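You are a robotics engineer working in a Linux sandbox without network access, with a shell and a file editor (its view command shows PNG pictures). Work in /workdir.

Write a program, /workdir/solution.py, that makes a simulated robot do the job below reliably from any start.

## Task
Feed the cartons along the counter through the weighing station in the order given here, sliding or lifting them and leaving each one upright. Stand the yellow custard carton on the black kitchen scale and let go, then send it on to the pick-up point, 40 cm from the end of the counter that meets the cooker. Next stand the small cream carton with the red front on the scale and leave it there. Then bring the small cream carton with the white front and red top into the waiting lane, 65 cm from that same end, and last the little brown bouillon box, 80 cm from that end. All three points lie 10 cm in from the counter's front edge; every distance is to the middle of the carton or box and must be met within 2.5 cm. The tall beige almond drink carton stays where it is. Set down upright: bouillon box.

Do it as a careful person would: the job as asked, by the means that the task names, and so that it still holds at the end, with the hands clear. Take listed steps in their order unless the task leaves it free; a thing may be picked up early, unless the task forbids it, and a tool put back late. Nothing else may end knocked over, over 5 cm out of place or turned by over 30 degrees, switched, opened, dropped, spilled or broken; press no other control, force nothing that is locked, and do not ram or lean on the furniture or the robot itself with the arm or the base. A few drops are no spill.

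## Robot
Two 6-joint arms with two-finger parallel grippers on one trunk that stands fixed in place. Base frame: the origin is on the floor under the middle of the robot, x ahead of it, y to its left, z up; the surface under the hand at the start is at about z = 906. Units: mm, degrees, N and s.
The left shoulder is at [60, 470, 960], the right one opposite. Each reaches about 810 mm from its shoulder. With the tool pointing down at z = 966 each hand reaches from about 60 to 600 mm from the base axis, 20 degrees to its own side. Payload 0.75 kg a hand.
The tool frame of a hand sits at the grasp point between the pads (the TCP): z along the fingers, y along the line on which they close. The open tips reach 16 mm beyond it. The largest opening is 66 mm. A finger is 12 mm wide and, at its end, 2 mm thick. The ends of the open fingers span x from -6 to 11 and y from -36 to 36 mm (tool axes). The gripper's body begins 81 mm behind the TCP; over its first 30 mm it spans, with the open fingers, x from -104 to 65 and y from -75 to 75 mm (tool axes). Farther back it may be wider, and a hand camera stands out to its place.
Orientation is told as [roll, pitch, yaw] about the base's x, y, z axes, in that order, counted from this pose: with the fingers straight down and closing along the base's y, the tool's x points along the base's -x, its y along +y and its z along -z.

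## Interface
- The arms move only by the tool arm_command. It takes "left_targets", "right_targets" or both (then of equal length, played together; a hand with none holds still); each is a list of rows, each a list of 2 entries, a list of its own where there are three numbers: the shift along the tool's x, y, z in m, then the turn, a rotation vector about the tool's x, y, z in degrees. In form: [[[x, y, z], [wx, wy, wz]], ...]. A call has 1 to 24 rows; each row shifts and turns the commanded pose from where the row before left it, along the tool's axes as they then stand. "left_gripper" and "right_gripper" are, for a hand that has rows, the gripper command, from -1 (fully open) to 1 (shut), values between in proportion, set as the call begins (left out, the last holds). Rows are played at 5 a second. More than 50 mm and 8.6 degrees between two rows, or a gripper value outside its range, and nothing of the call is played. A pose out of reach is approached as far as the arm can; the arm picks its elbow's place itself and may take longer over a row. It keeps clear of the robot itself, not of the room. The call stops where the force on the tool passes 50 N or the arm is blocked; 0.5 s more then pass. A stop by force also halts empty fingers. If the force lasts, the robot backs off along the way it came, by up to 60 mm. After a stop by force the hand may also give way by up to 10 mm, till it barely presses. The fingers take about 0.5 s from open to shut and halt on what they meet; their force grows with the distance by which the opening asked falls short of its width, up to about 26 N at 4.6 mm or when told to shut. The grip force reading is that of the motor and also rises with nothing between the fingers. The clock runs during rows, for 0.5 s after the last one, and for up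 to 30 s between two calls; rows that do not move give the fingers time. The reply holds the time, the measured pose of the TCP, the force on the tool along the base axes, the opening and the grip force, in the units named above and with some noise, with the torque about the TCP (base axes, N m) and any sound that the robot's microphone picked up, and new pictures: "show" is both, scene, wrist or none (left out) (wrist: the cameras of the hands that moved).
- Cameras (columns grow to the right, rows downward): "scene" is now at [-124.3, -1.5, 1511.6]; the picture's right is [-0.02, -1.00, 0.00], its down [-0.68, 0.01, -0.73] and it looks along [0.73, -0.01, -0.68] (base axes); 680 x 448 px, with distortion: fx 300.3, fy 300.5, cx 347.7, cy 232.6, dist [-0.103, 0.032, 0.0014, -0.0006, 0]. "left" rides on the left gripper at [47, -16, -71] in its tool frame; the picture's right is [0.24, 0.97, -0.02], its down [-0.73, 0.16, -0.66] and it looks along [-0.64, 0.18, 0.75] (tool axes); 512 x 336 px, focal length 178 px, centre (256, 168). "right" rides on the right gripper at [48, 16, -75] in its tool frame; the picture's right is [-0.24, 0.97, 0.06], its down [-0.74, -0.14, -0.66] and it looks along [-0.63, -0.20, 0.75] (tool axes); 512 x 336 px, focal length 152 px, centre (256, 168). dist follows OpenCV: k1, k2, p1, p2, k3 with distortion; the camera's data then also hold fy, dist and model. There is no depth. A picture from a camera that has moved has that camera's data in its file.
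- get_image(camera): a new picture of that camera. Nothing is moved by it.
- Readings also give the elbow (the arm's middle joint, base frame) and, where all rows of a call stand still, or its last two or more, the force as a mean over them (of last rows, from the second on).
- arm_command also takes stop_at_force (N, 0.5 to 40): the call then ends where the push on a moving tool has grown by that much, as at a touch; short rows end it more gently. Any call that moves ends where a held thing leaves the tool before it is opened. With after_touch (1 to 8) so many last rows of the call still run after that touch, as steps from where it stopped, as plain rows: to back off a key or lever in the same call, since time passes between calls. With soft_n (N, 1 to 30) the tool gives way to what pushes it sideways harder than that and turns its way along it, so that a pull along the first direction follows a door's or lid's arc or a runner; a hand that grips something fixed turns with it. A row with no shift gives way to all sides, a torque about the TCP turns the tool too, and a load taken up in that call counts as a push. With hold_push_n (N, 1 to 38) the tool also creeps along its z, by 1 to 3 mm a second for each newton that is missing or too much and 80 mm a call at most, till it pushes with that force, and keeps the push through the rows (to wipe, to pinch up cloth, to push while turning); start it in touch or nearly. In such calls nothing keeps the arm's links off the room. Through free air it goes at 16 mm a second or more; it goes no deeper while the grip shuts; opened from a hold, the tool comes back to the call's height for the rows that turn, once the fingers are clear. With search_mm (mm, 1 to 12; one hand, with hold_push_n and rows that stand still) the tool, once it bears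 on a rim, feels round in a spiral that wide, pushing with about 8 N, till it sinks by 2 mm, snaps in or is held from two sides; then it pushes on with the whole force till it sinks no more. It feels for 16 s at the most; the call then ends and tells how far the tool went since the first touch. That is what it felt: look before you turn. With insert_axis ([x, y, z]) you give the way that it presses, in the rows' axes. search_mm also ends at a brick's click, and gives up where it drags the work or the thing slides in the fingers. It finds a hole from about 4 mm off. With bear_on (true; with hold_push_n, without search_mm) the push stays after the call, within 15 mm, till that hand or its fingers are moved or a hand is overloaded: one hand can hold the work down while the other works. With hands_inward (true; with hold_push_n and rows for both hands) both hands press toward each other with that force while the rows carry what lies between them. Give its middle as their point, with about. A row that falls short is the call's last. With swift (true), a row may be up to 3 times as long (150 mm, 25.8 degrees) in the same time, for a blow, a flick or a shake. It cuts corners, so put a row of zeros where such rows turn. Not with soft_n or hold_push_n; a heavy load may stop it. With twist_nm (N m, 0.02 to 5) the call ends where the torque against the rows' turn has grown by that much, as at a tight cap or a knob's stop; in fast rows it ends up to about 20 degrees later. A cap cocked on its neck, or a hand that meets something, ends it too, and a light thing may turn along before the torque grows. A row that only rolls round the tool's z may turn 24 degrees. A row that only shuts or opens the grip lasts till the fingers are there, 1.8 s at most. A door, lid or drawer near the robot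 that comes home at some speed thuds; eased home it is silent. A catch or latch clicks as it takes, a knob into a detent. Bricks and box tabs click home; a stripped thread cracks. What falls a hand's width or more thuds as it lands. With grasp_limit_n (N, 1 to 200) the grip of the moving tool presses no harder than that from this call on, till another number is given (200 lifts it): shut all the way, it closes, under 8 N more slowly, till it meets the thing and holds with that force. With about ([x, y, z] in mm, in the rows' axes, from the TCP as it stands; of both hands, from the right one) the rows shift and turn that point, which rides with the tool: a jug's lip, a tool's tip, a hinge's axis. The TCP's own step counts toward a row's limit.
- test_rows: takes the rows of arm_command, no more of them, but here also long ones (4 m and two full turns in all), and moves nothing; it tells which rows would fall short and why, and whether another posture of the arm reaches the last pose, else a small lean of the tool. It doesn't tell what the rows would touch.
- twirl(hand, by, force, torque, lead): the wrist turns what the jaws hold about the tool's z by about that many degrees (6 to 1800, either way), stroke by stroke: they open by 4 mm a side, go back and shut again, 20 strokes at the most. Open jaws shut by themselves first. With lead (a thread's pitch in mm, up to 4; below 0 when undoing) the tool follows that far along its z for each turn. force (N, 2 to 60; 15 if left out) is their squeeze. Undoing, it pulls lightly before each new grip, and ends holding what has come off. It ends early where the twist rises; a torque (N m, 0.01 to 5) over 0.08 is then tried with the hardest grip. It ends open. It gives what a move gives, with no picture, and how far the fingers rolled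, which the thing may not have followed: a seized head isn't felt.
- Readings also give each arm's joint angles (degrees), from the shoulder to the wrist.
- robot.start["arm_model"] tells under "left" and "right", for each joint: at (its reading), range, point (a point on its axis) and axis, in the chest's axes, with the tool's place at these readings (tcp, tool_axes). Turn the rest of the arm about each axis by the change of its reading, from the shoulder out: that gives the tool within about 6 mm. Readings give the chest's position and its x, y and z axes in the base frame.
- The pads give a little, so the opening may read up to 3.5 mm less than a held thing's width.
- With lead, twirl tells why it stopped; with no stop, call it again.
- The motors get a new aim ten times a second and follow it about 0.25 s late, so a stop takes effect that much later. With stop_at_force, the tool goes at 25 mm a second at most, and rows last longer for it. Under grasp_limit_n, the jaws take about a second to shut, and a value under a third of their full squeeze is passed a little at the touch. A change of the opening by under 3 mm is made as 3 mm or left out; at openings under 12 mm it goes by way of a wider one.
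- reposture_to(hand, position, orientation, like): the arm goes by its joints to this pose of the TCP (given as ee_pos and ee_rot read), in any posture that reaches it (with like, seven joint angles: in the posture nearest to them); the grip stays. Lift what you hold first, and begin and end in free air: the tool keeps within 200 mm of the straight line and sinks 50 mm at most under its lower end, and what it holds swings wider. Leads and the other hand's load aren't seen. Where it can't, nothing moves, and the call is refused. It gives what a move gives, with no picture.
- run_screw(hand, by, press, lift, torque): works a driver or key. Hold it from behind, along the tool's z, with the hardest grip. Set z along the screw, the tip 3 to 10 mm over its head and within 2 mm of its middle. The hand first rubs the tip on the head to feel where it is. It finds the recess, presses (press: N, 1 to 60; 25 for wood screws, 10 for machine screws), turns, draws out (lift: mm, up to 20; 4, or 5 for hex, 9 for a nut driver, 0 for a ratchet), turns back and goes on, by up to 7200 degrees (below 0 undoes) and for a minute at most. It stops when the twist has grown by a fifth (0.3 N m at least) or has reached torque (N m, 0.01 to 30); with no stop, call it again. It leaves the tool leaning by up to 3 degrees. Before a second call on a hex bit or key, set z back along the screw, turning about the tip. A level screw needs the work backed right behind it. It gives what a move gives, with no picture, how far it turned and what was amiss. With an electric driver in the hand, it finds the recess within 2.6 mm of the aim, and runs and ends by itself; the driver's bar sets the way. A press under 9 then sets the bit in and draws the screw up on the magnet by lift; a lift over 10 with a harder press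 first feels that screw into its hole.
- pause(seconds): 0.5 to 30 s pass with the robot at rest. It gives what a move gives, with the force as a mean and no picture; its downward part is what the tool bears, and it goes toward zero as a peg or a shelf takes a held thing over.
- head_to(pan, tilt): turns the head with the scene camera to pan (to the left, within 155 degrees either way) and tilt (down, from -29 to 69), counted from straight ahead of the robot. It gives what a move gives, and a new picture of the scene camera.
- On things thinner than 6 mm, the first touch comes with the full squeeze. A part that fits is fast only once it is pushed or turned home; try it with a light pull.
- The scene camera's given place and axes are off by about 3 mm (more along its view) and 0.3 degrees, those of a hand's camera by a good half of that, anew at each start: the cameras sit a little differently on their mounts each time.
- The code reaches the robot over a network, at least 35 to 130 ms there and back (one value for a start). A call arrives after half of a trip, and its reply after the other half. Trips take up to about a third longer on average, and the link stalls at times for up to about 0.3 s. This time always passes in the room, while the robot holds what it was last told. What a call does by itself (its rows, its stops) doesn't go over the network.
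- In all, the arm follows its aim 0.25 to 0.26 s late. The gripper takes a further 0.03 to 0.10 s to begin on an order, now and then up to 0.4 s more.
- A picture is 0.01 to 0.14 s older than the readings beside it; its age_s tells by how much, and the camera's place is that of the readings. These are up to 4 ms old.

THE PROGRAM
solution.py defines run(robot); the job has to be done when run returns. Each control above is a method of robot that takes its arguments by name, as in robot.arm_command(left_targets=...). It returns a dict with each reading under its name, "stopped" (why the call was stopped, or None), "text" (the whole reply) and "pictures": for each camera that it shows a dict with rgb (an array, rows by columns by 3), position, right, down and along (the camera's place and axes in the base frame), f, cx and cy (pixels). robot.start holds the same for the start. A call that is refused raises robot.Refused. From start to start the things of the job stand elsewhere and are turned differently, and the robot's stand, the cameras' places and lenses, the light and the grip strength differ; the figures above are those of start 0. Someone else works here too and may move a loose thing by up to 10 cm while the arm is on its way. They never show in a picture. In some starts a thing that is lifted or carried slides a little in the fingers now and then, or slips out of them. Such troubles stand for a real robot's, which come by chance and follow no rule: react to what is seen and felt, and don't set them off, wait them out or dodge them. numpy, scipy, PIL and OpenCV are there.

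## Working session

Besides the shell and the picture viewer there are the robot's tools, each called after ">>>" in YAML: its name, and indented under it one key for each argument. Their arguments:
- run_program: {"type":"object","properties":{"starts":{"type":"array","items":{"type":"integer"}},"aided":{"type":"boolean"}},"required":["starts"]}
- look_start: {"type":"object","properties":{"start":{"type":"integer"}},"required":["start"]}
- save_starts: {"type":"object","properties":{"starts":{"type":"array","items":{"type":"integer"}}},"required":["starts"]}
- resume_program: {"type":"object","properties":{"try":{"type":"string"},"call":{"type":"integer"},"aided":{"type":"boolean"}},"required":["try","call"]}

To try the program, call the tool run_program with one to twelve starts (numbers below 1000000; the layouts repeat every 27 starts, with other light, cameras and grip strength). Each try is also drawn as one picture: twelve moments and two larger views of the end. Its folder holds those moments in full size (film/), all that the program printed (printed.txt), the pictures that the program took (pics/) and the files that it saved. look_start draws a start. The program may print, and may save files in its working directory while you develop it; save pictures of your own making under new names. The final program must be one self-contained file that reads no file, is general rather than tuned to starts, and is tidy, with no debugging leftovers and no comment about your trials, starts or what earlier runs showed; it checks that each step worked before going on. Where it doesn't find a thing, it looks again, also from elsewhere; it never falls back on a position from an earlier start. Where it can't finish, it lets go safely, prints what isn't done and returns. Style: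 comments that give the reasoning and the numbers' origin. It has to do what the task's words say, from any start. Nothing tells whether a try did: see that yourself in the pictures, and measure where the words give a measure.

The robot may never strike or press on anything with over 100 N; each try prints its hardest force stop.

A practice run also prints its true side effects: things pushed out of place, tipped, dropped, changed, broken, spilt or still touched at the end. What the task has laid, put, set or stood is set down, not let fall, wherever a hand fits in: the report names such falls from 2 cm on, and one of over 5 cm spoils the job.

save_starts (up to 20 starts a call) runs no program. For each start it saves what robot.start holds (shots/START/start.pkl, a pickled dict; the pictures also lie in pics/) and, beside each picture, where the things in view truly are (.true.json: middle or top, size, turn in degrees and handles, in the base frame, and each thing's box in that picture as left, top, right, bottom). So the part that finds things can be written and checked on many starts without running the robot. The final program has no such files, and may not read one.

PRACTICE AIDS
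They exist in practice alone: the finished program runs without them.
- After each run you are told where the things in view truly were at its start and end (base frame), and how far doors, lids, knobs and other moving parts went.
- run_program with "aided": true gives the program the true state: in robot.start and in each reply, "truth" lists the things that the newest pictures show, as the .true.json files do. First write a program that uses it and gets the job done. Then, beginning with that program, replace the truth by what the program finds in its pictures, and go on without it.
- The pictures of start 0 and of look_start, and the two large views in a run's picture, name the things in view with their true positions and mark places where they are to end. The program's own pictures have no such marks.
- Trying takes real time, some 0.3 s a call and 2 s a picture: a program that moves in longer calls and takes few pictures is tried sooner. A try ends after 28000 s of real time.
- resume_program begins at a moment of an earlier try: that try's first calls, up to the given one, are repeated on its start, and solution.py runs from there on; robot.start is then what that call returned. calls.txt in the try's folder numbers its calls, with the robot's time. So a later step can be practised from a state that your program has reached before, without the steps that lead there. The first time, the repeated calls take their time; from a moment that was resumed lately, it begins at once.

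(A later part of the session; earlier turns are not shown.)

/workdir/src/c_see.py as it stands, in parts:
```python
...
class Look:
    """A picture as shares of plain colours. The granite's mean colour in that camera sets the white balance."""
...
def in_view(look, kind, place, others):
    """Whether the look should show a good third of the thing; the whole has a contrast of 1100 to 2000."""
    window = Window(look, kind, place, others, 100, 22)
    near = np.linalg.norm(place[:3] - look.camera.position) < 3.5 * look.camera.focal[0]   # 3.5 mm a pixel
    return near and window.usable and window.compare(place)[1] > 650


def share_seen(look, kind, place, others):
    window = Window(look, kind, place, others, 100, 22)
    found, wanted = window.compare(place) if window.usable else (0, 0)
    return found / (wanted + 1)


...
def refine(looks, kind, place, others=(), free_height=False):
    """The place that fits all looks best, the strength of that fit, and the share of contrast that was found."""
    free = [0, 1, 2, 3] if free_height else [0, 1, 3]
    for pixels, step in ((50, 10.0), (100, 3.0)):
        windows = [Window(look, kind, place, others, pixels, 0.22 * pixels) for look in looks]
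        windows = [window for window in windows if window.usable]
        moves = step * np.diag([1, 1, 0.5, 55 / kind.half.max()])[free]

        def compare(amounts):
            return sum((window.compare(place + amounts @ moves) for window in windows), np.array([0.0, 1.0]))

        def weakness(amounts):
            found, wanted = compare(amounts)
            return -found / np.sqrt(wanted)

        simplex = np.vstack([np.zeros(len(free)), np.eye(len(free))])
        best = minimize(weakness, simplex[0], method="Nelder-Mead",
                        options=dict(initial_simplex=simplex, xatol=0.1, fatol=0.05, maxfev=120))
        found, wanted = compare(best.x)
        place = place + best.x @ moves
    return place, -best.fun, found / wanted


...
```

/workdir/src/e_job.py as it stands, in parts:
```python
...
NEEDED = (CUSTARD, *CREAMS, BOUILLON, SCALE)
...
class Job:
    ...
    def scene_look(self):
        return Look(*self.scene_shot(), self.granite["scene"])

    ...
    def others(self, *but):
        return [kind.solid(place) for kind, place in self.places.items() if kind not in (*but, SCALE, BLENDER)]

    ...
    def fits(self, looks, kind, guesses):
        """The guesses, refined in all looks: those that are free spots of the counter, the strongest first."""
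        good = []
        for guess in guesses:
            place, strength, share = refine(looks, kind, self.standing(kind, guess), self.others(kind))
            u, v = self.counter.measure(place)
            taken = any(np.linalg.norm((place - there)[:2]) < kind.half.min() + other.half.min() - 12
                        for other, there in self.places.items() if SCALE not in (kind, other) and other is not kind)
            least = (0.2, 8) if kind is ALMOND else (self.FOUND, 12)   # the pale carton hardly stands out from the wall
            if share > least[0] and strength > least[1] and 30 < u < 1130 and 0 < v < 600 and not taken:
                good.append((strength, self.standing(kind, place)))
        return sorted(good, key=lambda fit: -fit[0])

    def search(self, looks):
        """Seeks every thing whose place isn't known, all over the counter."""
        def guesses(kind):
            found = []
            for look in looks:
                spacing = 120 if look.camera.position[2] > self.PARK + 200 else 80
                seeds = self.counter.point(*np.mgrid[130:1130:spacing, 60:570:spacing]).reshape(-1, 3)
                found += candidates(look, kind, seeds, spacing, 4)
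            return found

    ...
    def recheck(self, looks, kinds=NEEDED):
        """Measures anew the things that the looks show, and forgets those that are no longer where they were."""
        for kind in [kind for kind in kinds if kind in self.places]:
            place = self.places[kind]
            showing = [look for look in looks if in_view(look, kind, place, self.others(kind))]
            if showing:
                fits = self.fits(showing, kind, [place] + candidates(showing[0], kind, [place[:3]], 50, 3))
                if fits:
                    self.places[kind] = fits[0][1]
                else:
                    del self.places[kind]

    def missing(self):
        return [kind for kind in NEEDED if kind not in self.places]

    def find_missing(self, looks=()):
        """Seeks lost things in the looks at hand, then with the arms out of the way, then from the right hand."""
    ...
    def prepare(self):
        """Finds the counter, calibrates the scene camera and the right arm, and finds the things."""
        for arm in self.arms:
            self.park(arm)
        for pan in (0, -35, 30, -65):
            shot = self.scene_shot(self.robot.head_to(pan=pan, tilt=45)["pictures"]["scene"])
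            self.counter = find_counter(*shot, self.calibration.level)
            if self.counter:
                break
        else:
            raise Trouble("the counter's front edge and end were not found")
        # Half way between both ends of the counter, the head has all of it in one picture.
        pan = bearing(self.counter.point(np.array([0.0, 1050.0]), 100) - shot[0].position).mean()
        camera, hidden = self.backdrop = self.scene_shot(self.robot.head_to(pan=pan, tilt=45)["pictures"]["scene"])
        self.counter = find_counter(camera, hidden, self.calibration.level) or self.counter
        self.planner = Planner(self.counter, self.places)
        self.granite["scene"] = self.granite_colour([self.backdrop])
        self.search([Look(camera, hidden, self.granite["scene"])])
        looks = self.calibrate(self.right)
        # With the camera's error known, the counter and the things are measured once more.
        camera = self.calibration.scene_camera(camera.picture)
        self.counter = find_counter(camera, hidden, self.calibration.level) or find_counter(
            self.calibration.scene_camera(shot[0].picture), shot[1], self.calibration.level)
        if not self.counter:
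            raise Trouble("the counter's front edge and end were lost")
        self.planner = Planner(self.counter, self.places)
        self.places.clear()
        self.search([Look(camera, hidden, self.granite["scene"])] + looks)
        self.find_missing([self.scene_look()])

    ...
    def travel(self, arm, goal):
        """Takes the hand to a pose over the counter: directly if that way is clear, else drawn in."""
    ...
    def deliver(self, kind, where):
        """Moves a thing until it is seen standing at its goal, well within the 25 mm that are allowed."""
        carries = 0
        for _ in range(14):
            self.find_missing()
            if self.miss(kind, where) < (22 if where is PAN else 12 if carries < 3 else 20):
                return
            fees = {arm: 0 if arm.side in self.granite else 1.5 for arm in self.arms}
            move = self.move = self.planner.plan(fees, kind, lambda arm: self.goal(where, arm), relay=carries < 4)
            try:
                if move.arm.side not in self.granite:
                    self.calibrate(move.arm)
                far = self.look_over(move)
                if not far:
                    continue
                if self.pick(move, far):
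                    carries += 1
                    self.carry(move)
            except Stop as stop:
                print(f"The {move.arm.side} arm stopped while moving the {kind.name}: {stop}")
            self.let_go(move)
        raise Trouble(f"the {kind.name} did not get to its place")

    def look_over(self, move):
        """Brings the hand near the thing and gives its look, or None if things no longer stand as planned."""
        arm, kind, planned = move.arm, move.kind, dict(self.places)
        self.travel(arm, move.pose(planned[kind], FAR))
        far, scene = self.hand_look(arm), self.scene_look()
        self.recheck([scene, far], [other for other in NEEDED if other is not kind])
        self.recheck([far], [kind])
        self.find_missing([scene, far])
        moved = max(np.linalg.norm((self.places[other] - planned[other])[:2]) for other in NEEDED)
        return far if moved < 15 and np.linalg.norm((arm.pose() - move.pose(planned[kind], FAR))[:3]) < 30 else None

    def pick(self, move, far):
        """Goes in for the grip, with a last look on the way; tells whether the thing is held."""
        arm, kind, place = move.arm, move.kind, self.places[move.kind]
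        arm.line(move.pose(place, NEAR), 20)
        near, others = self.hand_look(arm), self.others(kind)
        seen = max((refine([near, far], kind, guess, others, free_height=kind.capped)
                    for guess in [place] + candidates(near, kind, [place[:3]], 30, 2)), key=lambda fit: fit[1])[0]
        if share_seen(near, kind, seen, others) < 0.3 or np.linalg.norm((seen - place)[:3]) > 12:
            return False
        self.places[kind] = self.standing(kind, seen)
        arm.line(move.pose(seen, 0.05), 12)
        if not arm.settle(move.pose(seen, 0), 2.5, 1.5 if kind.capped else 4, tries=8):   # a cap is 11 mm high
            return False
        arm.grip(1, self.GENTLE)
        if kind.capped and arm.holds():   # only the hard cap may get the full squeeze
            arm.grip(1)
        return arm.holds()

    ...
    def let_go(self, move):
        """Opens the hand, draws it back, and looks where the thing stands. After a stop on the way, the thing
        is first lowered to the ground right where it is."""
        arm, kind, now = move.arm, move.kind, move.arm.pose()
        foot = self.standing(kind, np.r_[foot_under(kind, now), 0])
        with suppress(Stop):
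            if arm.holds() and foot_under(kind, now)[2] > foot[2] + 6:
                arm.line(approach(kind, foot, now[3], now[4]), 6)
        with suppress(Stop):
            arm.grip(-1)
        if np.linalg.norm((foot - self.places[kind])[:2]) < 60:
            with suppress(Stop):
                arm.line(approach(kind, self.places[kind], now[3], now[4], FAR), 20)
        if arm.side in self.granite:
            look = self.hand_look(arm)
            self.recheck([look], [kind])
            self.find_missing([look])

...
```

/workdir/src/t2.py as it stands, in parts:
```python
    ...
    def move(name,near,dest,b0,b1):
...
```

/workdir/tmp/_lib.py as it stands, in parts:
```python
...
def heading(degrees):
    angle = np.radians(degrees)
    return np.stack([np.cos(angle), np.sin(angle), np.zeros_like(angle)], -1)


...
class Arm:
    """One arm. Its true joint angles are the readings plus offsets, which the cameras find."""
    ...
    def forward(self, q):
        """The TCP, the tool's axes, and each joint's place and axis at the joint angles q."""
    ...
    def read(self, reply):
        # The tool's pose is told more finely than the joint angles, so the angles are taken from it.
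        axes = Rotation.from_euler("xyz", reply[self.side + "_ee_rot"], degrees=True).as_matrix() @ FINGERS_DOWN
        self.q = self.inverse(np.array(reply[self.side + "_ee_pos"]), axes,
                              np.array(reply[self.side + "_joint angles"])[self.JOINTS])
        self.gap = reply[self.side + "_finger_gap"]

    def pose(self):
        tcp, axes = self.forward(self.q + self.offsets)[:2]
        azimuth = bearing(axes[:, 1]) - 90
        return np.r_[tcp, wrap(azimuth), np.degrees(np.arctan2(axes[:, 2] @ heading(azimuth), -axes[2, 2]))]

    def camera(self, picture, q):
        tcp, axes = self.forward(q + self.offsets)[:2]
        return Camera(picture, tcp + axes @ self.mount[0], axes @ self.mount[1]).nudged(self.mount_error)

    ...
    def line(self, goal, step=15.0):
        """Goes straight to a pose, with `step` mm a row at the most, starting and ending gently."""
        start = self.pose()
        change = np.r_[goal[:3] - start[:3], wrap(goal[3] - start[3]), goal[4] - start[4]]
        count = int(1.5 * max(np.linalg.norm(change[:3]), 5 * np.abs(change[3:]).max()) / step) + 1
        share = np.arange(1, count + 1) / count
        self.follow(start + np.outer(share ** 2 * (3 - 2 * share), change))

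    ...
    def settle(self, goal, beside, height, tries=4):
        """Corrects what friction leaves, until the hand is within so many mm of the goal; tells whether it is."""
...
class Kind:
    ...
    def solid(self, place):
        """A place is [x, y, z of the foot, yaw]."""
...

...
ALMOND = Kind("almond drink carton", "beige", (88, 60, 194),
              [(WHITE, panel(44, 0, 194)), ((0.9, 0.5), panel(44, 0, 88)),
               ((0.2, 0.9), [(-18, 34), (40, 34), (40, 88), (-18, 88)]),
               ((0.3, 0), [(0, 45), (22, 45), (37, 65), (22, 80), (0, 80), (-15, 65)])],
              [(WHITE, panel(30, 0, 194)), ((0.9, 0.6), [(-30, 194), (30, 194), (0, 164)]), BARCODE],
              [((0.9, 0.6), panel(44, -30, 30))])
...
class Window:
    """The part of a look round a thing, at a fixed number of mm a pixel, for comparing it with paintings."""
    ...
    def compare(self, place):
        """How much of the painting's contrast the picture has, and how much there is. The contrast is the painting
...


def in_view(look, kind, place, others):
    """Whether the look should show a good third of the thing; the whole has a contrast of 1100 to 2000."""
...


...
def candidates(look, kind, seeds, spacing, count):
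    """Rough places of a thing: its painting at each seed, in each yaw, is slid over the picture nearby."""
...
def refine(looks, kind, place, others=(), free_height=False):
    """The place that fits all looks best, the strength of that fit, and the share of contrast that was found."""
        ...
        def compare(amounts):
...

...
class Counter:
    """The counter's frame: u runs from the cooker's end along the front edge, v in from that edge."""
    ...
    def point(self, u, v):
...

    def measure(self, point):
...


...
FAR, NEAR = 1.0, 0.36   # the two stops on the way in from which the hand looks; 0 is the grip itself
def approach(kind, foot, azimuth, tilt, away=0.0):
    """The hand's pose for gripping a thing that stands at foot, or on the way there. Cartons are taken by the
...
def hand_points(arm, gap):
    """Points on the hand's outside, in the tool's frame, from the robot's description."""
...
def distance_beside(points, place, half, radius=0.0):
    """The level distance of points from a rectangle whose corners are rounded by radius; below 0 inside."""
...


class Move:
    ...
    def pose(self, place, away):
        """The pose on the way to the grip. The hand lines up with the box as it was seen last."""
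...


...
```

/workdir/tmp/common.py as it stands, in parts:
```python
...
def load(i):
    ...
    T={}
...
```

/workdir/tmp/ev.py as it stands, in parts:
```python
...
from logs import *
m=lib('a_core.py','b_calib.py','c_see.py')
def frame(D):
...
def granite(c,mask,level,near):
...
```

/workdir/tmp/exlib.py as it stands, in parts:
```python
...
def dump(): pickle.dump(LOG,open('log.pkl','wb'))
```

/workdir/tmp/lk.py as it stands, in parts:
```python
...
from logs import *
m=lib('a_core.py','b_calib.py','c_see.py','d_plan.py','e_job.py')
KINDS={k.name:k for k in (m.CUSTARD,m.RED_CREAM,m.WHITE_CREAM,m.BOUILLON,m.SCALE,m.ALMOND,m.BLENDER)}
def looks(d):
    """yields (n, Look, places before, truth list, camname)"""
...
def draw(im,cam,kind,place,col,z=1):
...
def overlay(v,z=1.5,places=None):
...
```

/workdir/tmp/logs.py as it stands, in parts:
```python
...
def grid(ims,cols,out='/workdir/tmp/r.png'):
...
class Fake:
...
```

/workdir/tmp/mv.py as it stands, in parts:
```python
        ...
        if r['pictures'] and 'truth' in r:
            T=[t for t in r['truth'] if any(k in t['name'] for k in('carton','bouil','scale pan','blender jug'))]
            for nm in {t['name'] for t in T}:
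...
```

View /workdir/tmp/r.png

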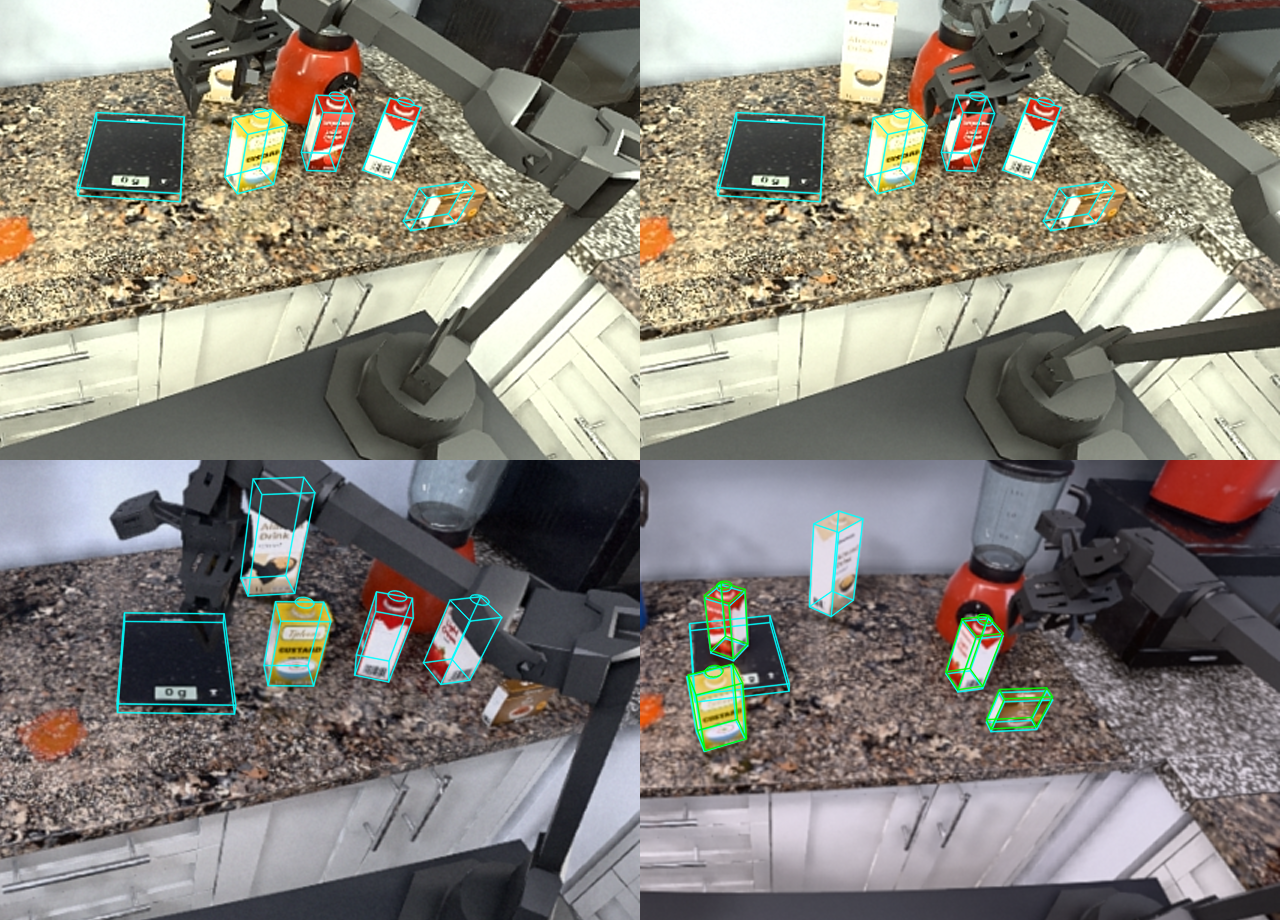

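```bash
cd /workdir && sed "s/if any(k in t\['name'\] for k in('carton','bouil','scale pan','blender jug'))/if t['name']!='lid' and 'counter' not in t['name']/" tmp/mv.py > tmp/mv2.py && python3 tmp/mv2.py 011 012 019 020 | cut -c1-250
cd tmp && cat > q2.py <<'E'
# strength of the old place relative to the best fit, and how it falls with a true shift
from lk import *
import multiprocessing as mp
def st(looks,kind,place,others):
    W=[m.Window(l,kind,place,others,100,22) for l in looks]
    f,w=sum((x.compare(place) for x in W if x.usable),np.array([0,1.]));return f/np.sqrt(w)
def job(d):
    out=[];rng=np.random.default_rng(0)
    for v in looks(d):
        if v['cam']!='scene' or v['n']<20: continue
        for k in m.NEEDED:
            if k not in v['places']: continue
            p=v['places'][k];oth=[a.solid(b) for a,b in v['places'].items() if a not in(k,m.SCALE,m.BLENDER)]
            if not m.in_view(v['look'],k,p,oth): continue
            q,s,sh=max((m.refine([v['look']],k,g,oth) for g in [p]+m.candidates(v['look'],k,[p[:3]],50,2)),key=lambda f:f[1])
            a=rng.uniform(0,360)
            out.append((k.name[:3],np.linalg.norm((q-p)[:2]),sh,*[st([v['look']],k,p+np.r_[r*m.heading(a),0],oth)/s for r in(0,10,20,40)],os.path.basename(d),v['n']))
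    return out
R=sum(mp.Pool(2).map(job,sorted(glob.glob('/workdir/runs/02[01]*'))),[])
pickle.dump(R,open('q2.pkl','wb'))
np.set_printoptions(precision=2)
for k in('cus','red','whi','bou','sca'):
    A=np.array([r[1:7] for r in R if r[0]==k]);print(k,len(A))
    for p in(0,5,50,95,100): print('  ',p,np.percentile(A,p,0))
print([(r[0],round(r[1]),round(r[2],2),round(r[3],2),r[7:]) for r in R if r[1]>8])
E
time python3 q2.py
```

```text
011_start0 ['wooden  tilt 92 at 0', 'slotted tilt 96 at 12']
012_start14 ['slotted tilt 96 at 11', 'slotted tilt 96 at 19', 'slotted tilt 96 at 20', 'slotted tilt 96 at 53', 'slotted tilt 96 at 55', 'slotted tilt 96 at 56']
012_start20 ['wooden  tilt 92 at 0']
012_start8 ['wooden  tilt 82 at 11', 'wooden  tilt 82 at 13', 'wooden  tilt 82 at 19', 'wooden  tilt 82 at 33', 'wooden  tilt 82 at 45', 'wooden  tilt 82 at 47']
019_start10 ['slotted tilt 96 at 0']
019_start13 ['wooden  tilt 92 at 40', 'wooden  tilt 92 at 46', 'slotted tilt 96 at 66', 'slotted tilt 96 at 68', 'slotted tilt 96 at 69', 'slotted tilt 96 at 71']
019_start17 ['slotted tilt 96 at 0', 'wooden  tilt 82 at 10', 'wooden  tilt 82 at 43', 'wooden  tilt 82 at 47', 'wooden  tilt 82 at 49', 'wooden  tilt 82 at 64']
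019_start2 ['wooden  tilt 82 at 54', 'wooden  tilt 82 at 58', 'slotted tilt 96 at 60', 'wooden  tilt 82 at 64', 'wooden  tilt 82 at 65', 'wooden  tilt 82 at 67']
019_start26 ['wooden  tilt 82 at 10']
019_start4 ['slotted tilt 96 at 25', 'slotted tilt 96 at 29', 'slotted tilt 96 at 31', 'slotted tilt 96 at 33', 'kitchen moved 6 in 38..47', 'wooden  tilt 82 at 49']
020_start17 ['slotted tilt 96 at 0', 'wooden  tilt 82 at 10', 'wooden  tilt 82 at 42', 'wooden  tilt 82 at 46', 'wooden  tilt 82 at 48', 'wooden  tilt 82 at 71']
020_start28 ['slotted tilt 96 at 10', 'wooden  tilt 82 at 39']
020_start30 ['wooden  tilt 82 at 9', 'turner tilt 85 at 33', 'turner tilt 85 at 35', 'turner tilt 85 at 36', 'turner tilt 85 at 38']
020_start32 ['wooden  tilt 92 at 0', 'slotted tilt 96 at 9']
020_start34 ['wooden  tilt 82 at 9', 'wooden  tilt 82 at 37']
020_start36 ['wooden  tilt 82 at 9']
020_start45 ['slotted tilt 96 at 10', 'slotted tilt 96 at 34', 'wooden  tilt 92 at 39', 'wooden  tilt 92 at 43', 'wooden  tilt 92 at 45', 'slotted tilt 96 at 49']
cus 103
   0 [ 0.01  0.42  0.75  0.05 -0.26 -0.26]
   5 [ 0.11  0.43  0.84  0.13 -0.15 -0.17]
   50 [ 0.49  0.68  0.99  0.36  0.02 -0.02]
   95 [3.16 0.81 1.   0.58 0.27 0.16]
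   100 [4.   0.84 1.   0.69 0.34 0.25]
red 97
   0 [ 0.12  0.53  0.29  0.08 -0.28 -0.16]
   5 [ 0.22  0.57  0.83  0.15 -0.15 -0.11]
   50 [0.99 0.66 0.98 0.36 0.05 0.01]
   95 [3.9  0.75 1.   0.7  0.36 0.19]
   100 [5.51 0.79 1.   0.76 0.5  0.26]
whi 85
   0 [ 0.1   0.56  0.89  0.16 -0.05 -0.16]
   5 [ 0.24  0.63  0.93  0.18 -0.02 -0.06]
   50 [0.93 0.72 0.98 0.38 0.11 0.02]
   95 [2.81 0.8  1.   0.66 0.34 0.16]
   100 [4.53 0.82 1.   0.71 0.42 0.26]
bou 94
   0 [ 0.17  0.54  0.74 -0.13 -0.33 -0.34]
   5 [ 0.31  0.55  0.87 -0.06 -0.17 -0.1 ]
   50 [ 1.03  0.6   0.97  0.13 -0.03 -0.  ]
   95 [3.84 0.67 1.   0.6  0.39 0.17]
   100 [5.72 0.69 1.   0.83 0.56 0.28]
sca 91
   0 [ 0.39  0.58  0.71  0.54  0.23 -0.11]
   5 [ 0.55  0.61  0.92  0.66  0.29 -0.07]
   50 [1.56 0.67 0.99 0.76 0.43 0.09]
   95 [4.49 0.74 1.   0.85 0.58 0.32]
   100 [10.7   0.76  1.01  0.89  0.66  0.37]
[('sca', 11, np.float64(0.71), np.float64(0.71), ('020_start17', 170))]
real	0m43.610s
user	1m16.659s
sys	0m2.497s
```

```bash
cd /workdir/tmp && cat > q3.py <<'E'
from lk import *
def st(looks,kind,place,others):
    W=[m.Window(l,kind,place,others,100,22) for l in looks]
    f,w=sum((x.compare(place) for x in W if x.usable),np.array([0,1.]));return round(f/np.sqrt(w),1),round(f/w,2),round(w)
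V=[v for v in looks('/workdir/runs/020_start17') if v['n'] in(166,167)]
k=m.SCALE;p=V[0]['places'][k];oth=[a.solid(b) for a,b in V[0]['places'].items() if a not in(k,m.SCALE,m.BLENDER)]
q=p+[1,-17,0,-5]
for v in V: print(v['cam'],m.in_view(v['look'],k,p,oth),st([v['look']],k,p,oth),st([v['look']],k,q,oth),np.linalg.norm(v['look'].camera.position-p[:3]))
print(p, p[:3]+18*m.heading(p[3]+90))
grid([overlay(V[0],2)],1)
E
python3 q3.py
```

```text
right True (np.float64(12.9), np.float64(0.36), 1320) (np.float64(19.1), np.float64(0.48), 1602) 577.9770620477282
scene False (np.float64(15.7), np.float64(0.62), 630) (np.float64(12.5), np.float64(0.48), 670) 947.4481268033124
[612.4  75.9 914.3 279.3] [630.1  78.8 914.3]
```

View /workdir/tmp/r.png

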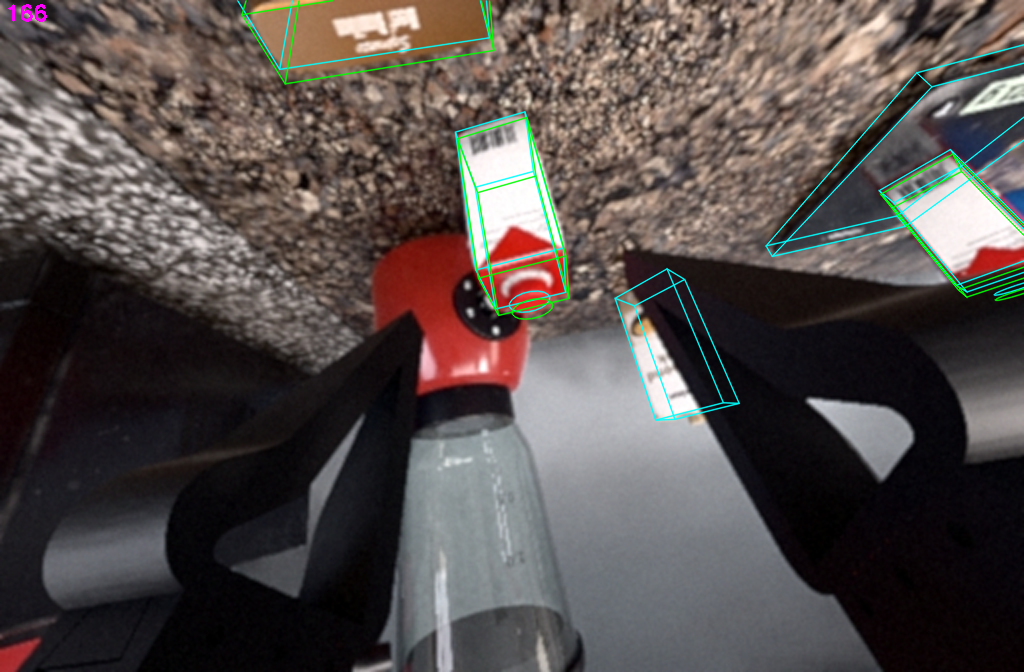

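```bash
cd /workdir/tmp && cat > q4.py <<'E'
from lk import *
import multiprocessing as mp,time
def job(d):
    V=looks(d);v=[x for x in V if x['cam']=='scene'][1];out=[]
    ref=[x for x in V if x['n']>45][0]['places'];first=[x for x in V if x['n']>19 and len(x['places'])>=5][1]['places']
    C=v['counter'];look=v['look']
    for k in (m.BOUILLON,m.CUSTARD,m.WHITE_CREAM):
        t=(first if k is m.CUSTARD else ref)[k];oth=[a.solid(b) for a,b in first.items() if a not in(k,m.SCALE,m.BLENDER)]
        row=[]
        for v0,local in((60,0),(40,0),(40,1)):
            seeds=C.point(*np.mgrid[130:1130:120,v0:570:120]).reshape(-1,3)
            g=m.candidates(look,k,seeds,120,8 if local else 4)
            if local: g=m.candidates(look,k,[x[:3] for x in g],50,3)
            F=sorted([m.refine([look],k,x,oth) for x in g],key=lambda f:-f[1])
            F=[f for f in F if all(np.linalg.norm((f[0]-b)[:2])>25 for a,b in first.items() if a is not k)]
            wrong=[f for f in F if np.linalg.norm((f[0]-t)[:2])>40][:1]
            row.append(f'{np.linalg.norm((F[0][0]-t)[:2]):4.0f} {F[0][2]:.2f}/{wrong[0][2] if wrong else 0:.2f}')
        out.append(' '.join(row))
    return os.path.basename(d)[4:]+' '+' | '.join(out)
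for r in mp.Pool(2).map(job,sorted(glob.glob('/workdir/runs/02[01]*'))): print(r)
E
time python3 q4.py
```

```text
start17    0 0.59/0.32    1 0.59/0.32    0 0.59/0.32 |    1 0.72/0.00    0 0.72/0.00    1 0.72/0.00 |    2 0.68/0.00    2 0.68/0.00    2 0.68/0.00
start28    0 0.56/0.28    0 0.56/0.28    0 0.56/0.27 |    1 0.73/0.00    2 0.73/0.00    2 0.73/0.00 |    1 0.56/0.00    1 0.56/0.21    1 0.56/0.00
start30    0 0.63/0.27    1 0.63/0.27    1 0.63/0.23 |  185 0.82/0.82  185 0.82/0.82  185 0.82/0.82 |    1 0.71/0.17    0 0.71/0.38    0 0.70/0.00
start32    1 0.65/0.25    1 0.65/0.25    1 0.65/0.22 |  155 0.62/0.62  155 0.61/0.61  156 0.62/0.62 |    0 0.72/0.21    1 0.71/0.21    1 0.72/0.21
start33    1 0.64/0.32    1 0.64/0.32    1 0.64/0.32 |  198 0.70/0.70  198 0.70/0.70  198 0.70/0.70 |    1 0.64/0.00    1 0.64/0.00    2 0.64/0.22
start34  255 0.41/0.41  255 0.41/0.41  198 0.26/0.26 |  201 0.70/0.70  201 0.70/0.70  202 0.70/0.70 |    4 0.67/0.00    4 0.67/0.00    4 0.67/0.00
start36    6 0.66/0.22    5 0.66/0.15    6 0.66/0.22 |  202 0.73/0.73  202 0.73/0.73  202 0.73/0.73 |    2 0.68/0.00    2 0.68/0.00    2 0.68/0.00
start45    0 0.62/0.27    1 0.62/0.27    1 0.62/0.27 |    2 0.54/0.20    2 0.54/0.20    2 0.54/0.00 |    1 0.59/0.00    1 0.59/0.00    1 0.59/0.00
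start38    0 0.67/0.23    0 0.67/0.23    1 0.67/0.41 |    0 0.83/0.29    1 0.83/0.24    1 0.83/0.00 |    2 0.82/0.45    2 0.82/0.45    1 0.82/0.31
start39    2 0.59/0.29    3 0.58/0.27    3 0.58/0.27 |  184 0.60/0.60  184 0.60/0.60  184 0.60/0.60 |    0 0.71/0.00    1 0.71/0.31    0 0.71/0.00
start42    1 0.63/0.29    1 0.64/0.29    2 0.63/0.29 |    2 0.77/0.29    2 0.77/0.29    2 0.77/0.29 |    5 0.71/0.00    4 0.71/0.24    5 0.71/0.24
start43    0 0.57/0.27    1 0.57/0.27    0 0.57/0.26 |    2 0.59/0.00    2 0.59/0.00    2 0.59/0.00 |    0 0.72/0.00    1 0.72/0.00    0 0.72/0.00
start46  210 0.24/0.24  211 0.51/0.51  212 0.52/0.52 |    0 0.65/0.22    1 0.65/0.15    0 0.65/0.22 |    1 0.58/0.00    1 0.58/0.00    1 0.58/0.00
start48  667 0.22/0.22  667 0.22/0.22  232 0.22/0.22 |    1 0.80/0.00    0 0.80/0.00    1 0.80/0.00 |    1 0.72/0.00    0 0.72/0.19    1 0.72/0.20
start50    1 0.60/0.33    0 0.61/0.36    0 0.61/0.33 |  180 0.68/0.68  180 0.69/0.69  180 0.69/0.69 |    1 0.72/0.00    1 0.72/0.00    1 0.72/0.00
start51    2 0.57/0.25    2 0.57/0.11    2 0.57/0.24 |    2 0.61/0.00    2 0.62/0.20    2 0.61/0.00 |    3 0.68/0.00    3 0.67/0.00    3 0.67/0.00
start52  696 0.26/0.26  252 0.52/0.52  386 0.14/0.14 |    1 0.52/0.01    0 0.51/0.01    0 0.51/0.00 |    0 0.80/0.00    0 0.79/0.00    1 0.79/0.00
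real	1m43.970s
user	3m14.523s
sys	0m4.039s
```

```bash
cd /workdir/tmp && cat > q5.py <<'E'
from lk import *
ims=[]
for d in ('020_start34','021_start46','021_start48','021_start52'):
    V=looks('/workdir/runs/'+d);v=[x for x in V if x['cam']=='scene'][1]
    ref=[x for x in V if x['n']>45][0]['places'];first=[x for x in V if x['n']>17 and len(x['places'])>=5][0]['places']
    C=v['counter'];look=v['look'];k=m.BOUILLON;oth=[a.solid(b) for a,b in first.items() if a not in(k,m.SCALE,m.BLENDER)]
    seeds=C.point(*np.mgrid[130:1130:120,40:570:120]).reshape(-1,3)
    F=sorted([m.refine([look],k,x,oth) for x in m.candidates(look,k,seeds,120,4)],key=lambda f:-f[1])
    im=overlay(v,2,{k:ref[k]})
    im[cv2.resize(cv2.morphologyEx(look.hidden,cv2.MORPH_GRADIENT,np.ones((2,2))),None,fx=2,fy=2,interpolation=0)>0]=(0,0,255)
    for f in F: draw(im,look.camera,k,f[0],(255,0,255),2)
    print(d,C.measure(ref[k]),np.round(m.refine([look],k,ref[k],oth)[1:],2).tolist(),[(C.measure(f[0]).round().tolist(),round(f[1]),float(round(f[2],2))) for f in F])
    ims.append(im[250:680,700:1340])
grid(ims,2)
E
python3 q5.py
```

```text
020_start34 [940.7  83.8] [0.0, 0.0] [([785.0, 303.0], 4, 0.24), ([790.0, 275.0], 3, 0.23), ([889.0, 253.0], 3, 0.35), ([904.0, 266.0], 3, 0.34)]
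021_start46 [963.6 138.1] [0.0, 0.0] [([802.0, 272.0], 5, 0.52), ([817.0, 292.0], 4, 0.41), ([875.0, 294.0], 3, 0.11), ([841.0, 303.0], 2, 0.15)]
021_start48 [903.1  35.2] [9.32, 0.5] [([241.0, 120.0], 8, 0.22), ([811.0, 151.0], 5, 0.14), ([755.0, 199.0], 4, 0.23), ([650.0, 258.0], 0, 0.05)]
021_start52 [943.9  44.3] [0.0, 0.0] [([848.0, 278.0], 7, 0.53), ([642.0, 258.0], 3, 0.14), ([815.0, 329.0], 2, 0.06), ([835.0, 302.0], 1, 0.09)]
```

View /workdir/tmp/r.png

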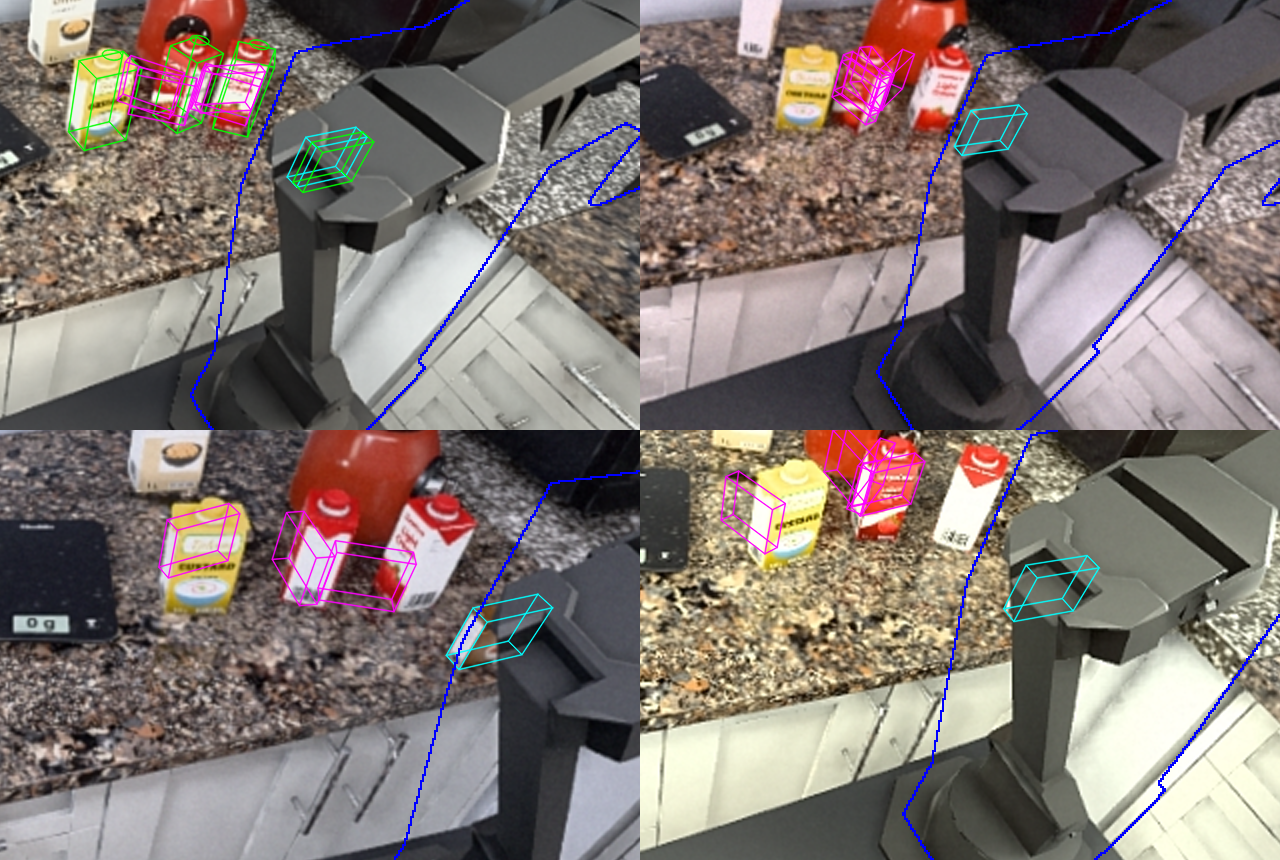

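```bash
cd /workdir/tmp && cat > q6.py <<'E'
from lk import *
def truthplaces(start):
    T={}
    for f in glob.glob(f'/workdir/shots/{start%27}/pics/*.true.json'):
        J=json.load(open(f));J=J['things'] if isinstance(J,dict) else J
        for t in J: T[t['name']]=t
    return T
for d in sorted(sum([glob.glob(f'/workdir/runs/{p}*') for p in sys.argv[1:]],[])):
    L=pickle.load(open(d+'/log.pkl','rb'))
    for c in L[0][2]['pictures'].values(): c['rgb']=np.zeros((2,2,3))
    A={s:m.Arm(Fake(L),s) for s in('left','right')}
    LK=[r for a,b,r in L if a=='note' and b=='look'];P=LK[-1]['places'];C=m.Counter(*LK[-1]['counter'])
    tr=[l for l in open(d+'/trace.txt') if 'search' in l]
    n=-1;best={}
    for name,kw,r in L:
        if name!='note': n+=1
        elif kw=='send':
            a=A[r['side']]
            for q in r['aims']-(r['aims'][-1]-r['q']):
                tcp,ax,pl,_=a.forward(q+r['off'])
                H=tcp+m.hand_points(a,r['gap'])@ax.T;F=np.linspace(pl[2],pl[4],12)
                for nm,pts,rad in(('h',H,0),('f',F,38)):
                    for k,parts in((m.BLENDER,[(100,100,0,150),(75,75,150,380),(120,120,215,345)]),(m.ALMOND,[(m.ALMOND.half,0,0,209)])):
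                        if k.name not in P: continue
                        p=P[k.name]
                        room=min(np.maximum(m.distance_beside(pts,p,h,rr),np.abs(pts[:,2]-p[2]-(lo+hi)/2)-(hi-lo)/2).min() for h,rr,lo,hi in parts)-rad
                        key=k.name[:3]+nm+('C' if n<19 and nm=='h' else '')
                        best[key]=min(best.get(key,(1e9,)),(round(room),n))
    print(os.path.basename(d),[''.join(k[0] for k in('ble','alm') if k+'[' in l) for l in tr[:2]],*[f'{k}:{v[0]}@{v[1]}' for k,v in sorted(best.items()) if v[0]<60])
E
python3 q6.py 019 020 021
```

```text
019_start10 ['ba', 'ba'] bleh:58@103
019_start13 ['ba', 'ba'] bleh:53@139
019_start17 ['ba', 'ba'] bleh:15@175
019_start2 ['', 'ba'] bleh:52@167
019_start26 ['a', 'ba'] bleh:57@81
019_start4 ['ba', 'ba'] bleh:59@100
020_start17 ['ba', 'ba'] bleh:17@178
020_start28 ['ba', 'ba'] bleh:18@79
020_start30 ['ba', 'ba']
020_start32 ['ba', 'ba']
020_start33 ['ba', 'ba'] bleh:45@78
020_start34 ['ba', 'ba'] bleh:17@77
020_start36 ['ba', 'ba'] bleh:15@81
020_start45 ['ba', 'ba'] bleh:18@94 blehC:51@7
021_start38 ['ba', 'ba'] bleh:57@60
021_start39 ['ba', 'ba']
021_start42 ['ba', 'ba'] bleh:22@93
021_start43 ['a', 'ba'] bleh:46@90 blehC:56@7
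021_start46 ['a', 'ba'] bleh:45@82
021_start48 ['ba', 'ba'] bleh:25@82
021_start50 ['ba', 'ba']
021_start51 ['ba', 'ba']
021_start52 ['a', 'b'] bleh:37@64 blehC:27@6
```

```bash
cd /workdir/tmp && cat > q7.py <<'E'
from lk import *
import multiprocessing as mp,time
def job(d):
    V=looks(d);out=[]
    ref=V[-1]['places'];first=[x for x in V if x['n']>17 and len(x['places'])>=5][0]['places']
    sc=[x for x in V if x['cam']=='scene'][1];i=V.index(sc) if 0 else [k for k,x in enumerate(V) if x is sc][0]
    hands=[x['look'] for x in V[:i] if x['cam']=='right'];C=sc['counter']
    for k in (m.BLENDER,m.ALMOND):
        oth=[a.solid(b) for a,b in first.items() if a not in(k,m.SCALE,m.BLENDER)]
        seeds=C.point(*np.mgrid[130:1130:120,60:570:120]).reshape(-1,3)
        F=sorted([m.refine([sc['look']],k,x,oth) for x in m.candidates(sc['look'],k,seeds,120,4)],key=lambda f:-f[1])
        t=ref.get(k,F[0][0]);a=m.refine([sc['look']],k,t,oth);b=m.refine([sc['look']]+hands,k,t,oth)
        wrong=[f for f in F if np.linalg.norm((f[0]-t)[:2])>40][:1]
        out.append(f'best {np.linalg.norm((F[0][0]-t)[:2]):3.0f} {F[0][1]:2.0f} {F[0][2]:.2f} at {a[1]:2.0f} {a[2]:.2f} all {b[1]:2.0f} {b[2]:.2f} wrong '+(f'{wrong[0][1]:2.0f} {wrong[0][2]:.2f}' if wrong else '   -   '))
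    return os.path.basename(d)[9:]+' '+' | '.join(out)
for r in mp.Pool(2).map(job,sorted(glob.glob('/workdir/runs/02[01]*'))): print(r)
E
time python3 q7.py
```

```text
17 best   9 15 0.74 at 15 0.75 all 24 0.75 wrong  4 0.20 | best   1 15 0.43 at 15 0.43 all 26 0.40 wrong    -   
28 best  10 14 0.68 at 14 0.68 all 20 0.62 wrong  3 0.18 | best   1 17 0.46 at 17 0.46 all 28 0.45 wrong  7 0.20
30 best   2 13 0.69 at 13 0.68 all 19 0.74 wrong  5 0.34 | best   3 20 0.54 at 20 0.54 all 33 0.43 wrong    -   
32 best  12 14 0.69 at 14 0.69 all 17 0.60 wrong  4 0.18 | best   4 17 0.49 at 17 0.49 all 24 0.39 wrong  8 0.21
33 best   3 14 0.74 at 14 0.74 all 26 0.68 wrong  4 0.22 | best   2 13 0.35 at 13 0.35 all 24 0.41 wrong  8 0.27
34 best  13 13 0.72 at 13 0.73 all 17 0.70 wrong  4 0.21 | best   2 18 0.50 at 18 0.49 all 27 0.43 wrong  8 0.25
36 best   4 12 0.68 at 12 0.67 all 20 0.64 wrong  6 0.25 | best   5 15 0.41 at 15 0.41 all 26 0.46 wrong  0 0.01
45 best   2 15 0.77 at 15 0.76 all 24 0.77 wrong  4 0.20 | best   6 11 0.29 at 11 0.30 all 19 0.30 wrong  6 0.16
38 best   4 13 0.67 at 13 0.66 all 18 0.61 wrong    -    | best   2 13 0.39 at 13 0.39 all 16 0.25 wrong    -   
39 best  15 14 0.70 at 14 0.69 all 21 0.62 wrong  4 0.16 | best   4 10 0.27 at 10 0.27 all 16 0.30 wrong  8 0.28
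42 best   9 13 0.73 at 13 0.74 all 18 0.65 wrong  6 0.30 | best  11 13 0.37 at  9 0.28 all 17 0.30 wrong  9 0.34
43 best   2 10 0.54 at  9 0.53 all 21 0.61 wrong  6 0.28 | best   6 15 0.43 at 15 0.42 all 21 0.36 wrong    -   
46 best   1 11 0.59 at 11 0.59 all 13 0.58 wrong  3 0.17 | best   2 15 0.45 at 15 0.45 all 28 0.50 wrong    -   
48 best   5 13 0.70 at 13 0.70 all 16 0.62 wrong    -    | best   1 19 0.50 at 18 0.50 all 25 0.39 wrong  7 0.19
50 best   9 13 0.69 at 13 0.67 all 20 0.70 wrong  4 0.20 | best   5 11 0.32 at 12 0.32 all 20 0.35 wrong  8 0.28
51 best   5 14 0.67 at 13 0.66 all 16 0.65 wrong  6 0.32 | best   4 12 0.33 at 12 0.33 all 24 0.37 wrong  9 0.29
52 best   6 10 0.56 at 11 0.57 all 18 0.61 wrong  3 0.16 | best   0  9 0.24 at  9 0.24 all 11 0.17 wrong  8 0.25
real	0m25.936s
user	0m46.231s
sys	0m2.553s
```

```bash
cd /workdir && cat > tmp/ed.py <<'E'
def sub(f,a,b):
    f='/workdir/src/'+f;s=open(f).read(); assert s.count(a)==1,(f,a,s.count(a)); open(f,'w').write(s.replace(a,b))
E
cd tmp && python3 - <<'E'
from ed import sub
sub('c_see.py','''    near = np.linalg.norm(place[:3] - look.camera.position) < 3.5 * look.camera.focal[0]   # 3.5 mm a pixel
    return near and window.usable and window.compare(place)[1] > 650


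def share_seen(look, kind, place, others):
    window = Window(look, kind, place, others, 100, 22)
    found, wanted = window.compare(place) if window.usable else (0, 0)
    return found / (wanted + 1)
''','''    # No coarser than 3.5 mm a pixel, and no flatter than 30 degrees: from there on the scale's top is a mirror.
    ray = look.camera.position - place[:3]
    near = np.linalg.norm(ray) < min(3.5 * look.camera.focal[0], 2 * ray[2])
    return near and window.usable and window.compare(place)[1] > 650


def windows_on(looks, kind, place, others, pixels=100):
    windows = [Window(look, kind, place, others, pixels, 0.22 * pixels) for look in looks]
    return [window for window in windows if window.usable]


def agreement(windows, place):
    """How strongly the windows show the thing at this place, and what share of its contrast they have."""
    found, wanted = sum((window.compare(place) for window in windows), np.array([0.0, 1.0]))
    return found / np.sqrt(wanted), found / wanted
''')
sub('c_see.py','''        windows = [Window(look, kind, place, others, pixels, 0.22 * pixels) for look in looks]
        windows = [window for window in windows if window.usable]
        moves = step * np.diag([1, 1, 0.5, 55 / kind.half.max()])[free]

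        def compare(amounts):
            return sum((window.compare(place + amounts @ moves) for window in windows), np.array([0.0, 1.0]))

        def weakness(amounts):
            found, wanted = compare(amounts)
            return -found / np.sqrt(wanted)

        simplex = np.vstack([np.zeros(len(free)), np.eye(len(free))])
        best = minimize(weakness, simplex[0], method="Nelder-Mead",
                        options=dict(initial_simplex=simplex, xatol=0.1, fatol=0.05, maxfev=120))
        found, wanted = compare(best.x)
        place = place + best.x @ moves
    return place, -best.fun, found / wanted
''','''        windows = windows_on(looks, kind, place, others, pixels)
        moves = step * np.diag([1, 1, 0.5, 55 / kind.half.max()])[free]   # each shifts an edge by about the step
        simplex = np.vstack([np.zeros(len(free)), np.eye(len(free))])
        best = minimize(lambda amounts: -agreement(windows, place + amounts @ moves)[0], simplex[0],
                        method="Nelder-Mead", options=dict(initial_simplex=simplex, xatol=0.1, fatol=0.05, maxfev=120))
        place = place + best.x @ moves
    return place, *agreement(windows, place)
''')
sub('e_job.py','share_seen(near, kind, seen, others) < 0.3','agreement(windows_on([near], kind, seen, others), seen)[1] < 0.3')
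sub('e_job.py','''            least = (0.2, 8) if kind is ALMOND else (self.FOUND, 12)   # the pale carton hardly stands out from the wall
            if share > least[0] and strength > least[1] and 30 < u < 1130 and 0 < v < 600 and not taken:
''','''            faint = kind is ALMOND and v > 350   # the pale carton hardly stands out from the wall
            seen = share > (0.2 if faint else self.FOUND) and strength > (12 if kind in NEEDED else 8)
            if seen and 30 < u < 1130 and 0 < v < 600 and not taken:
''')
sub('e_job.py','''                if fits:
                    self.places[kind] = fits[0][1]
                else:
                    del self.places[kind]
''','''                if not fits:
                    del self.places[kind]
                elif agreement(windows_on(showing, kind, place, self.others(kind)), place)[0] < 0.8 * fits[0][0]:
                    self.places[kind] = fits[0][1]   # a lesser gain is noise: 10 mm off, a fit loses a quarter or more
''')
sub('e_job.py','60:570:spacing','40:570:spacing')
sub('e_job.py','''        self.places.clear()
        self.search([Look(camera, hidden, self.granite["scene"])] + looks)
''','''        obstacles = {kind: place for kind, place in self.places.items() if kind not in NEEDED}
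        self.places.clear()
        self.search([Look(camera, hidden, self.granite["scene"])] + looks)
        self.places.update({**obstacles, **self.places})
''')
sub('e_job.py','''                arm.line(approach(kind, foot, now[3], now[4]), 6)
''','''                arm.line(approach(kind, foot, now[3], now[4]), 6)
            elif arm.gap < 19:   # the thing has slipped out, and opening fingers must not meet its top
                arm.line(now + [0, 0, 20, 0, 0], 10)
''')
sub('e_job.py','''                far = self.look_over(move)
                if not far:
                    continue
                if self.pick(move, far):
''','''                planned = dict(self.places)
                far = self.look_over(move)
                if not self.stand_as(planned):
                    continue
                if self.pick(move, far) and self.still_clear(kind, planned):
''')
sub('e_job.py','''        """Brings the hand near the thing and gives its look, or None if things no longer stand as planned."""
        arm, kind, planned = move.arm, move.kind, dict(self.places)
        self.travel(arm, move.pose(planned[kind], FAR))
''','''        """Brings the hand near the thing, sees where everything stands by now, and gives the hand's look."""
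        arm, kind = move.arm, move.kind
        self.travel(arm, move.pose(self.places[kind], FAR))
        arm.settle(move.pose(self.places[kind], FAR), 25, 25)
''')
sub('e_job.py','''        moved = max(np.linalg.norm((self.places[other] - planned[other])[:2]) for other in NEEDED)
        return far if moved < 15 and np.linalg.norm((arm.pose() - move.pose(planned[kind], FAR))[:3]) < 30 else None
''','''        return far

    def stand_as(self, planned):
        """Whether everything is within the 15 mm of its planned place that a move has to spare."""
        return all(kind in self.places and np.linalg.norm((self.places[kind] - planned[kind])[:2]) < 15
                   for kind in NEEDED)

    def still_clear(self, held, planned):
        """A last look before the lift, in case someone has moved the scale or a neighbour meanwhile."""
        self.recheck([self.scene_look()], [kind for kind in NEEDED if kind is not held])
        return self.stand_as(planned)
''')
sub('e_job.py','''        self.recheck([far], [kind])
        self.find_missing([scene, far])
        return far
''','''        self.recheck([far], [kind])
        if self.missing():
            self.search([scene, far])
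        return far
''')
E
cd .. && grep -n "load" src/*.py | grep -v z_dev | cut -c1-140
```

```text
src/a_core.py:127:        self.load = 0.0              # the weight in the hand, N
src/a_core.py:200:        its load, by their lever in m, and stick by a friction that grows with both."""
src/a_core.py:203:        hang = lever * (np.array([0, 2.4, 0, 0, 0, 0]) + self.load * np.array([0, 0.2, 0.08, 0.5, 0.5, 0]))
src/a_core.py:205:            np.array([0, 1.0, 0, 0, 0, 0]) + self.load * np.array([0, 0.025, 0.08, 0, 0, 0]))
src/a_core.py:256:        """With a load, the pose is moved up to 5 mm in or out so that the shoulder need not turn: it sticks most."""
src/a_core.py:257:        if not self.load:
src/a_core.py:290:        self.load = 0.0
src/d_plan.py:52:    """Chooses moves that are easy for the arm and keep the hand and its load off the other things."""
src/d_plan.py:110:        load = feet[:, None] + rim[:, :1] * heading(yaws)[:, None] + rim[:, 1:2] * heading(yaws + 90)[:, None] + 2 * UP
src/d_plan.py:111:        crowding = self.crowding(load, move.kind)
src/e_job.py:308:        arm.load = kind.weight
src/e_job.py:320:        """Raises the load to the first pose and follows the rest. Far out, the joints' friction alone can read as
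```

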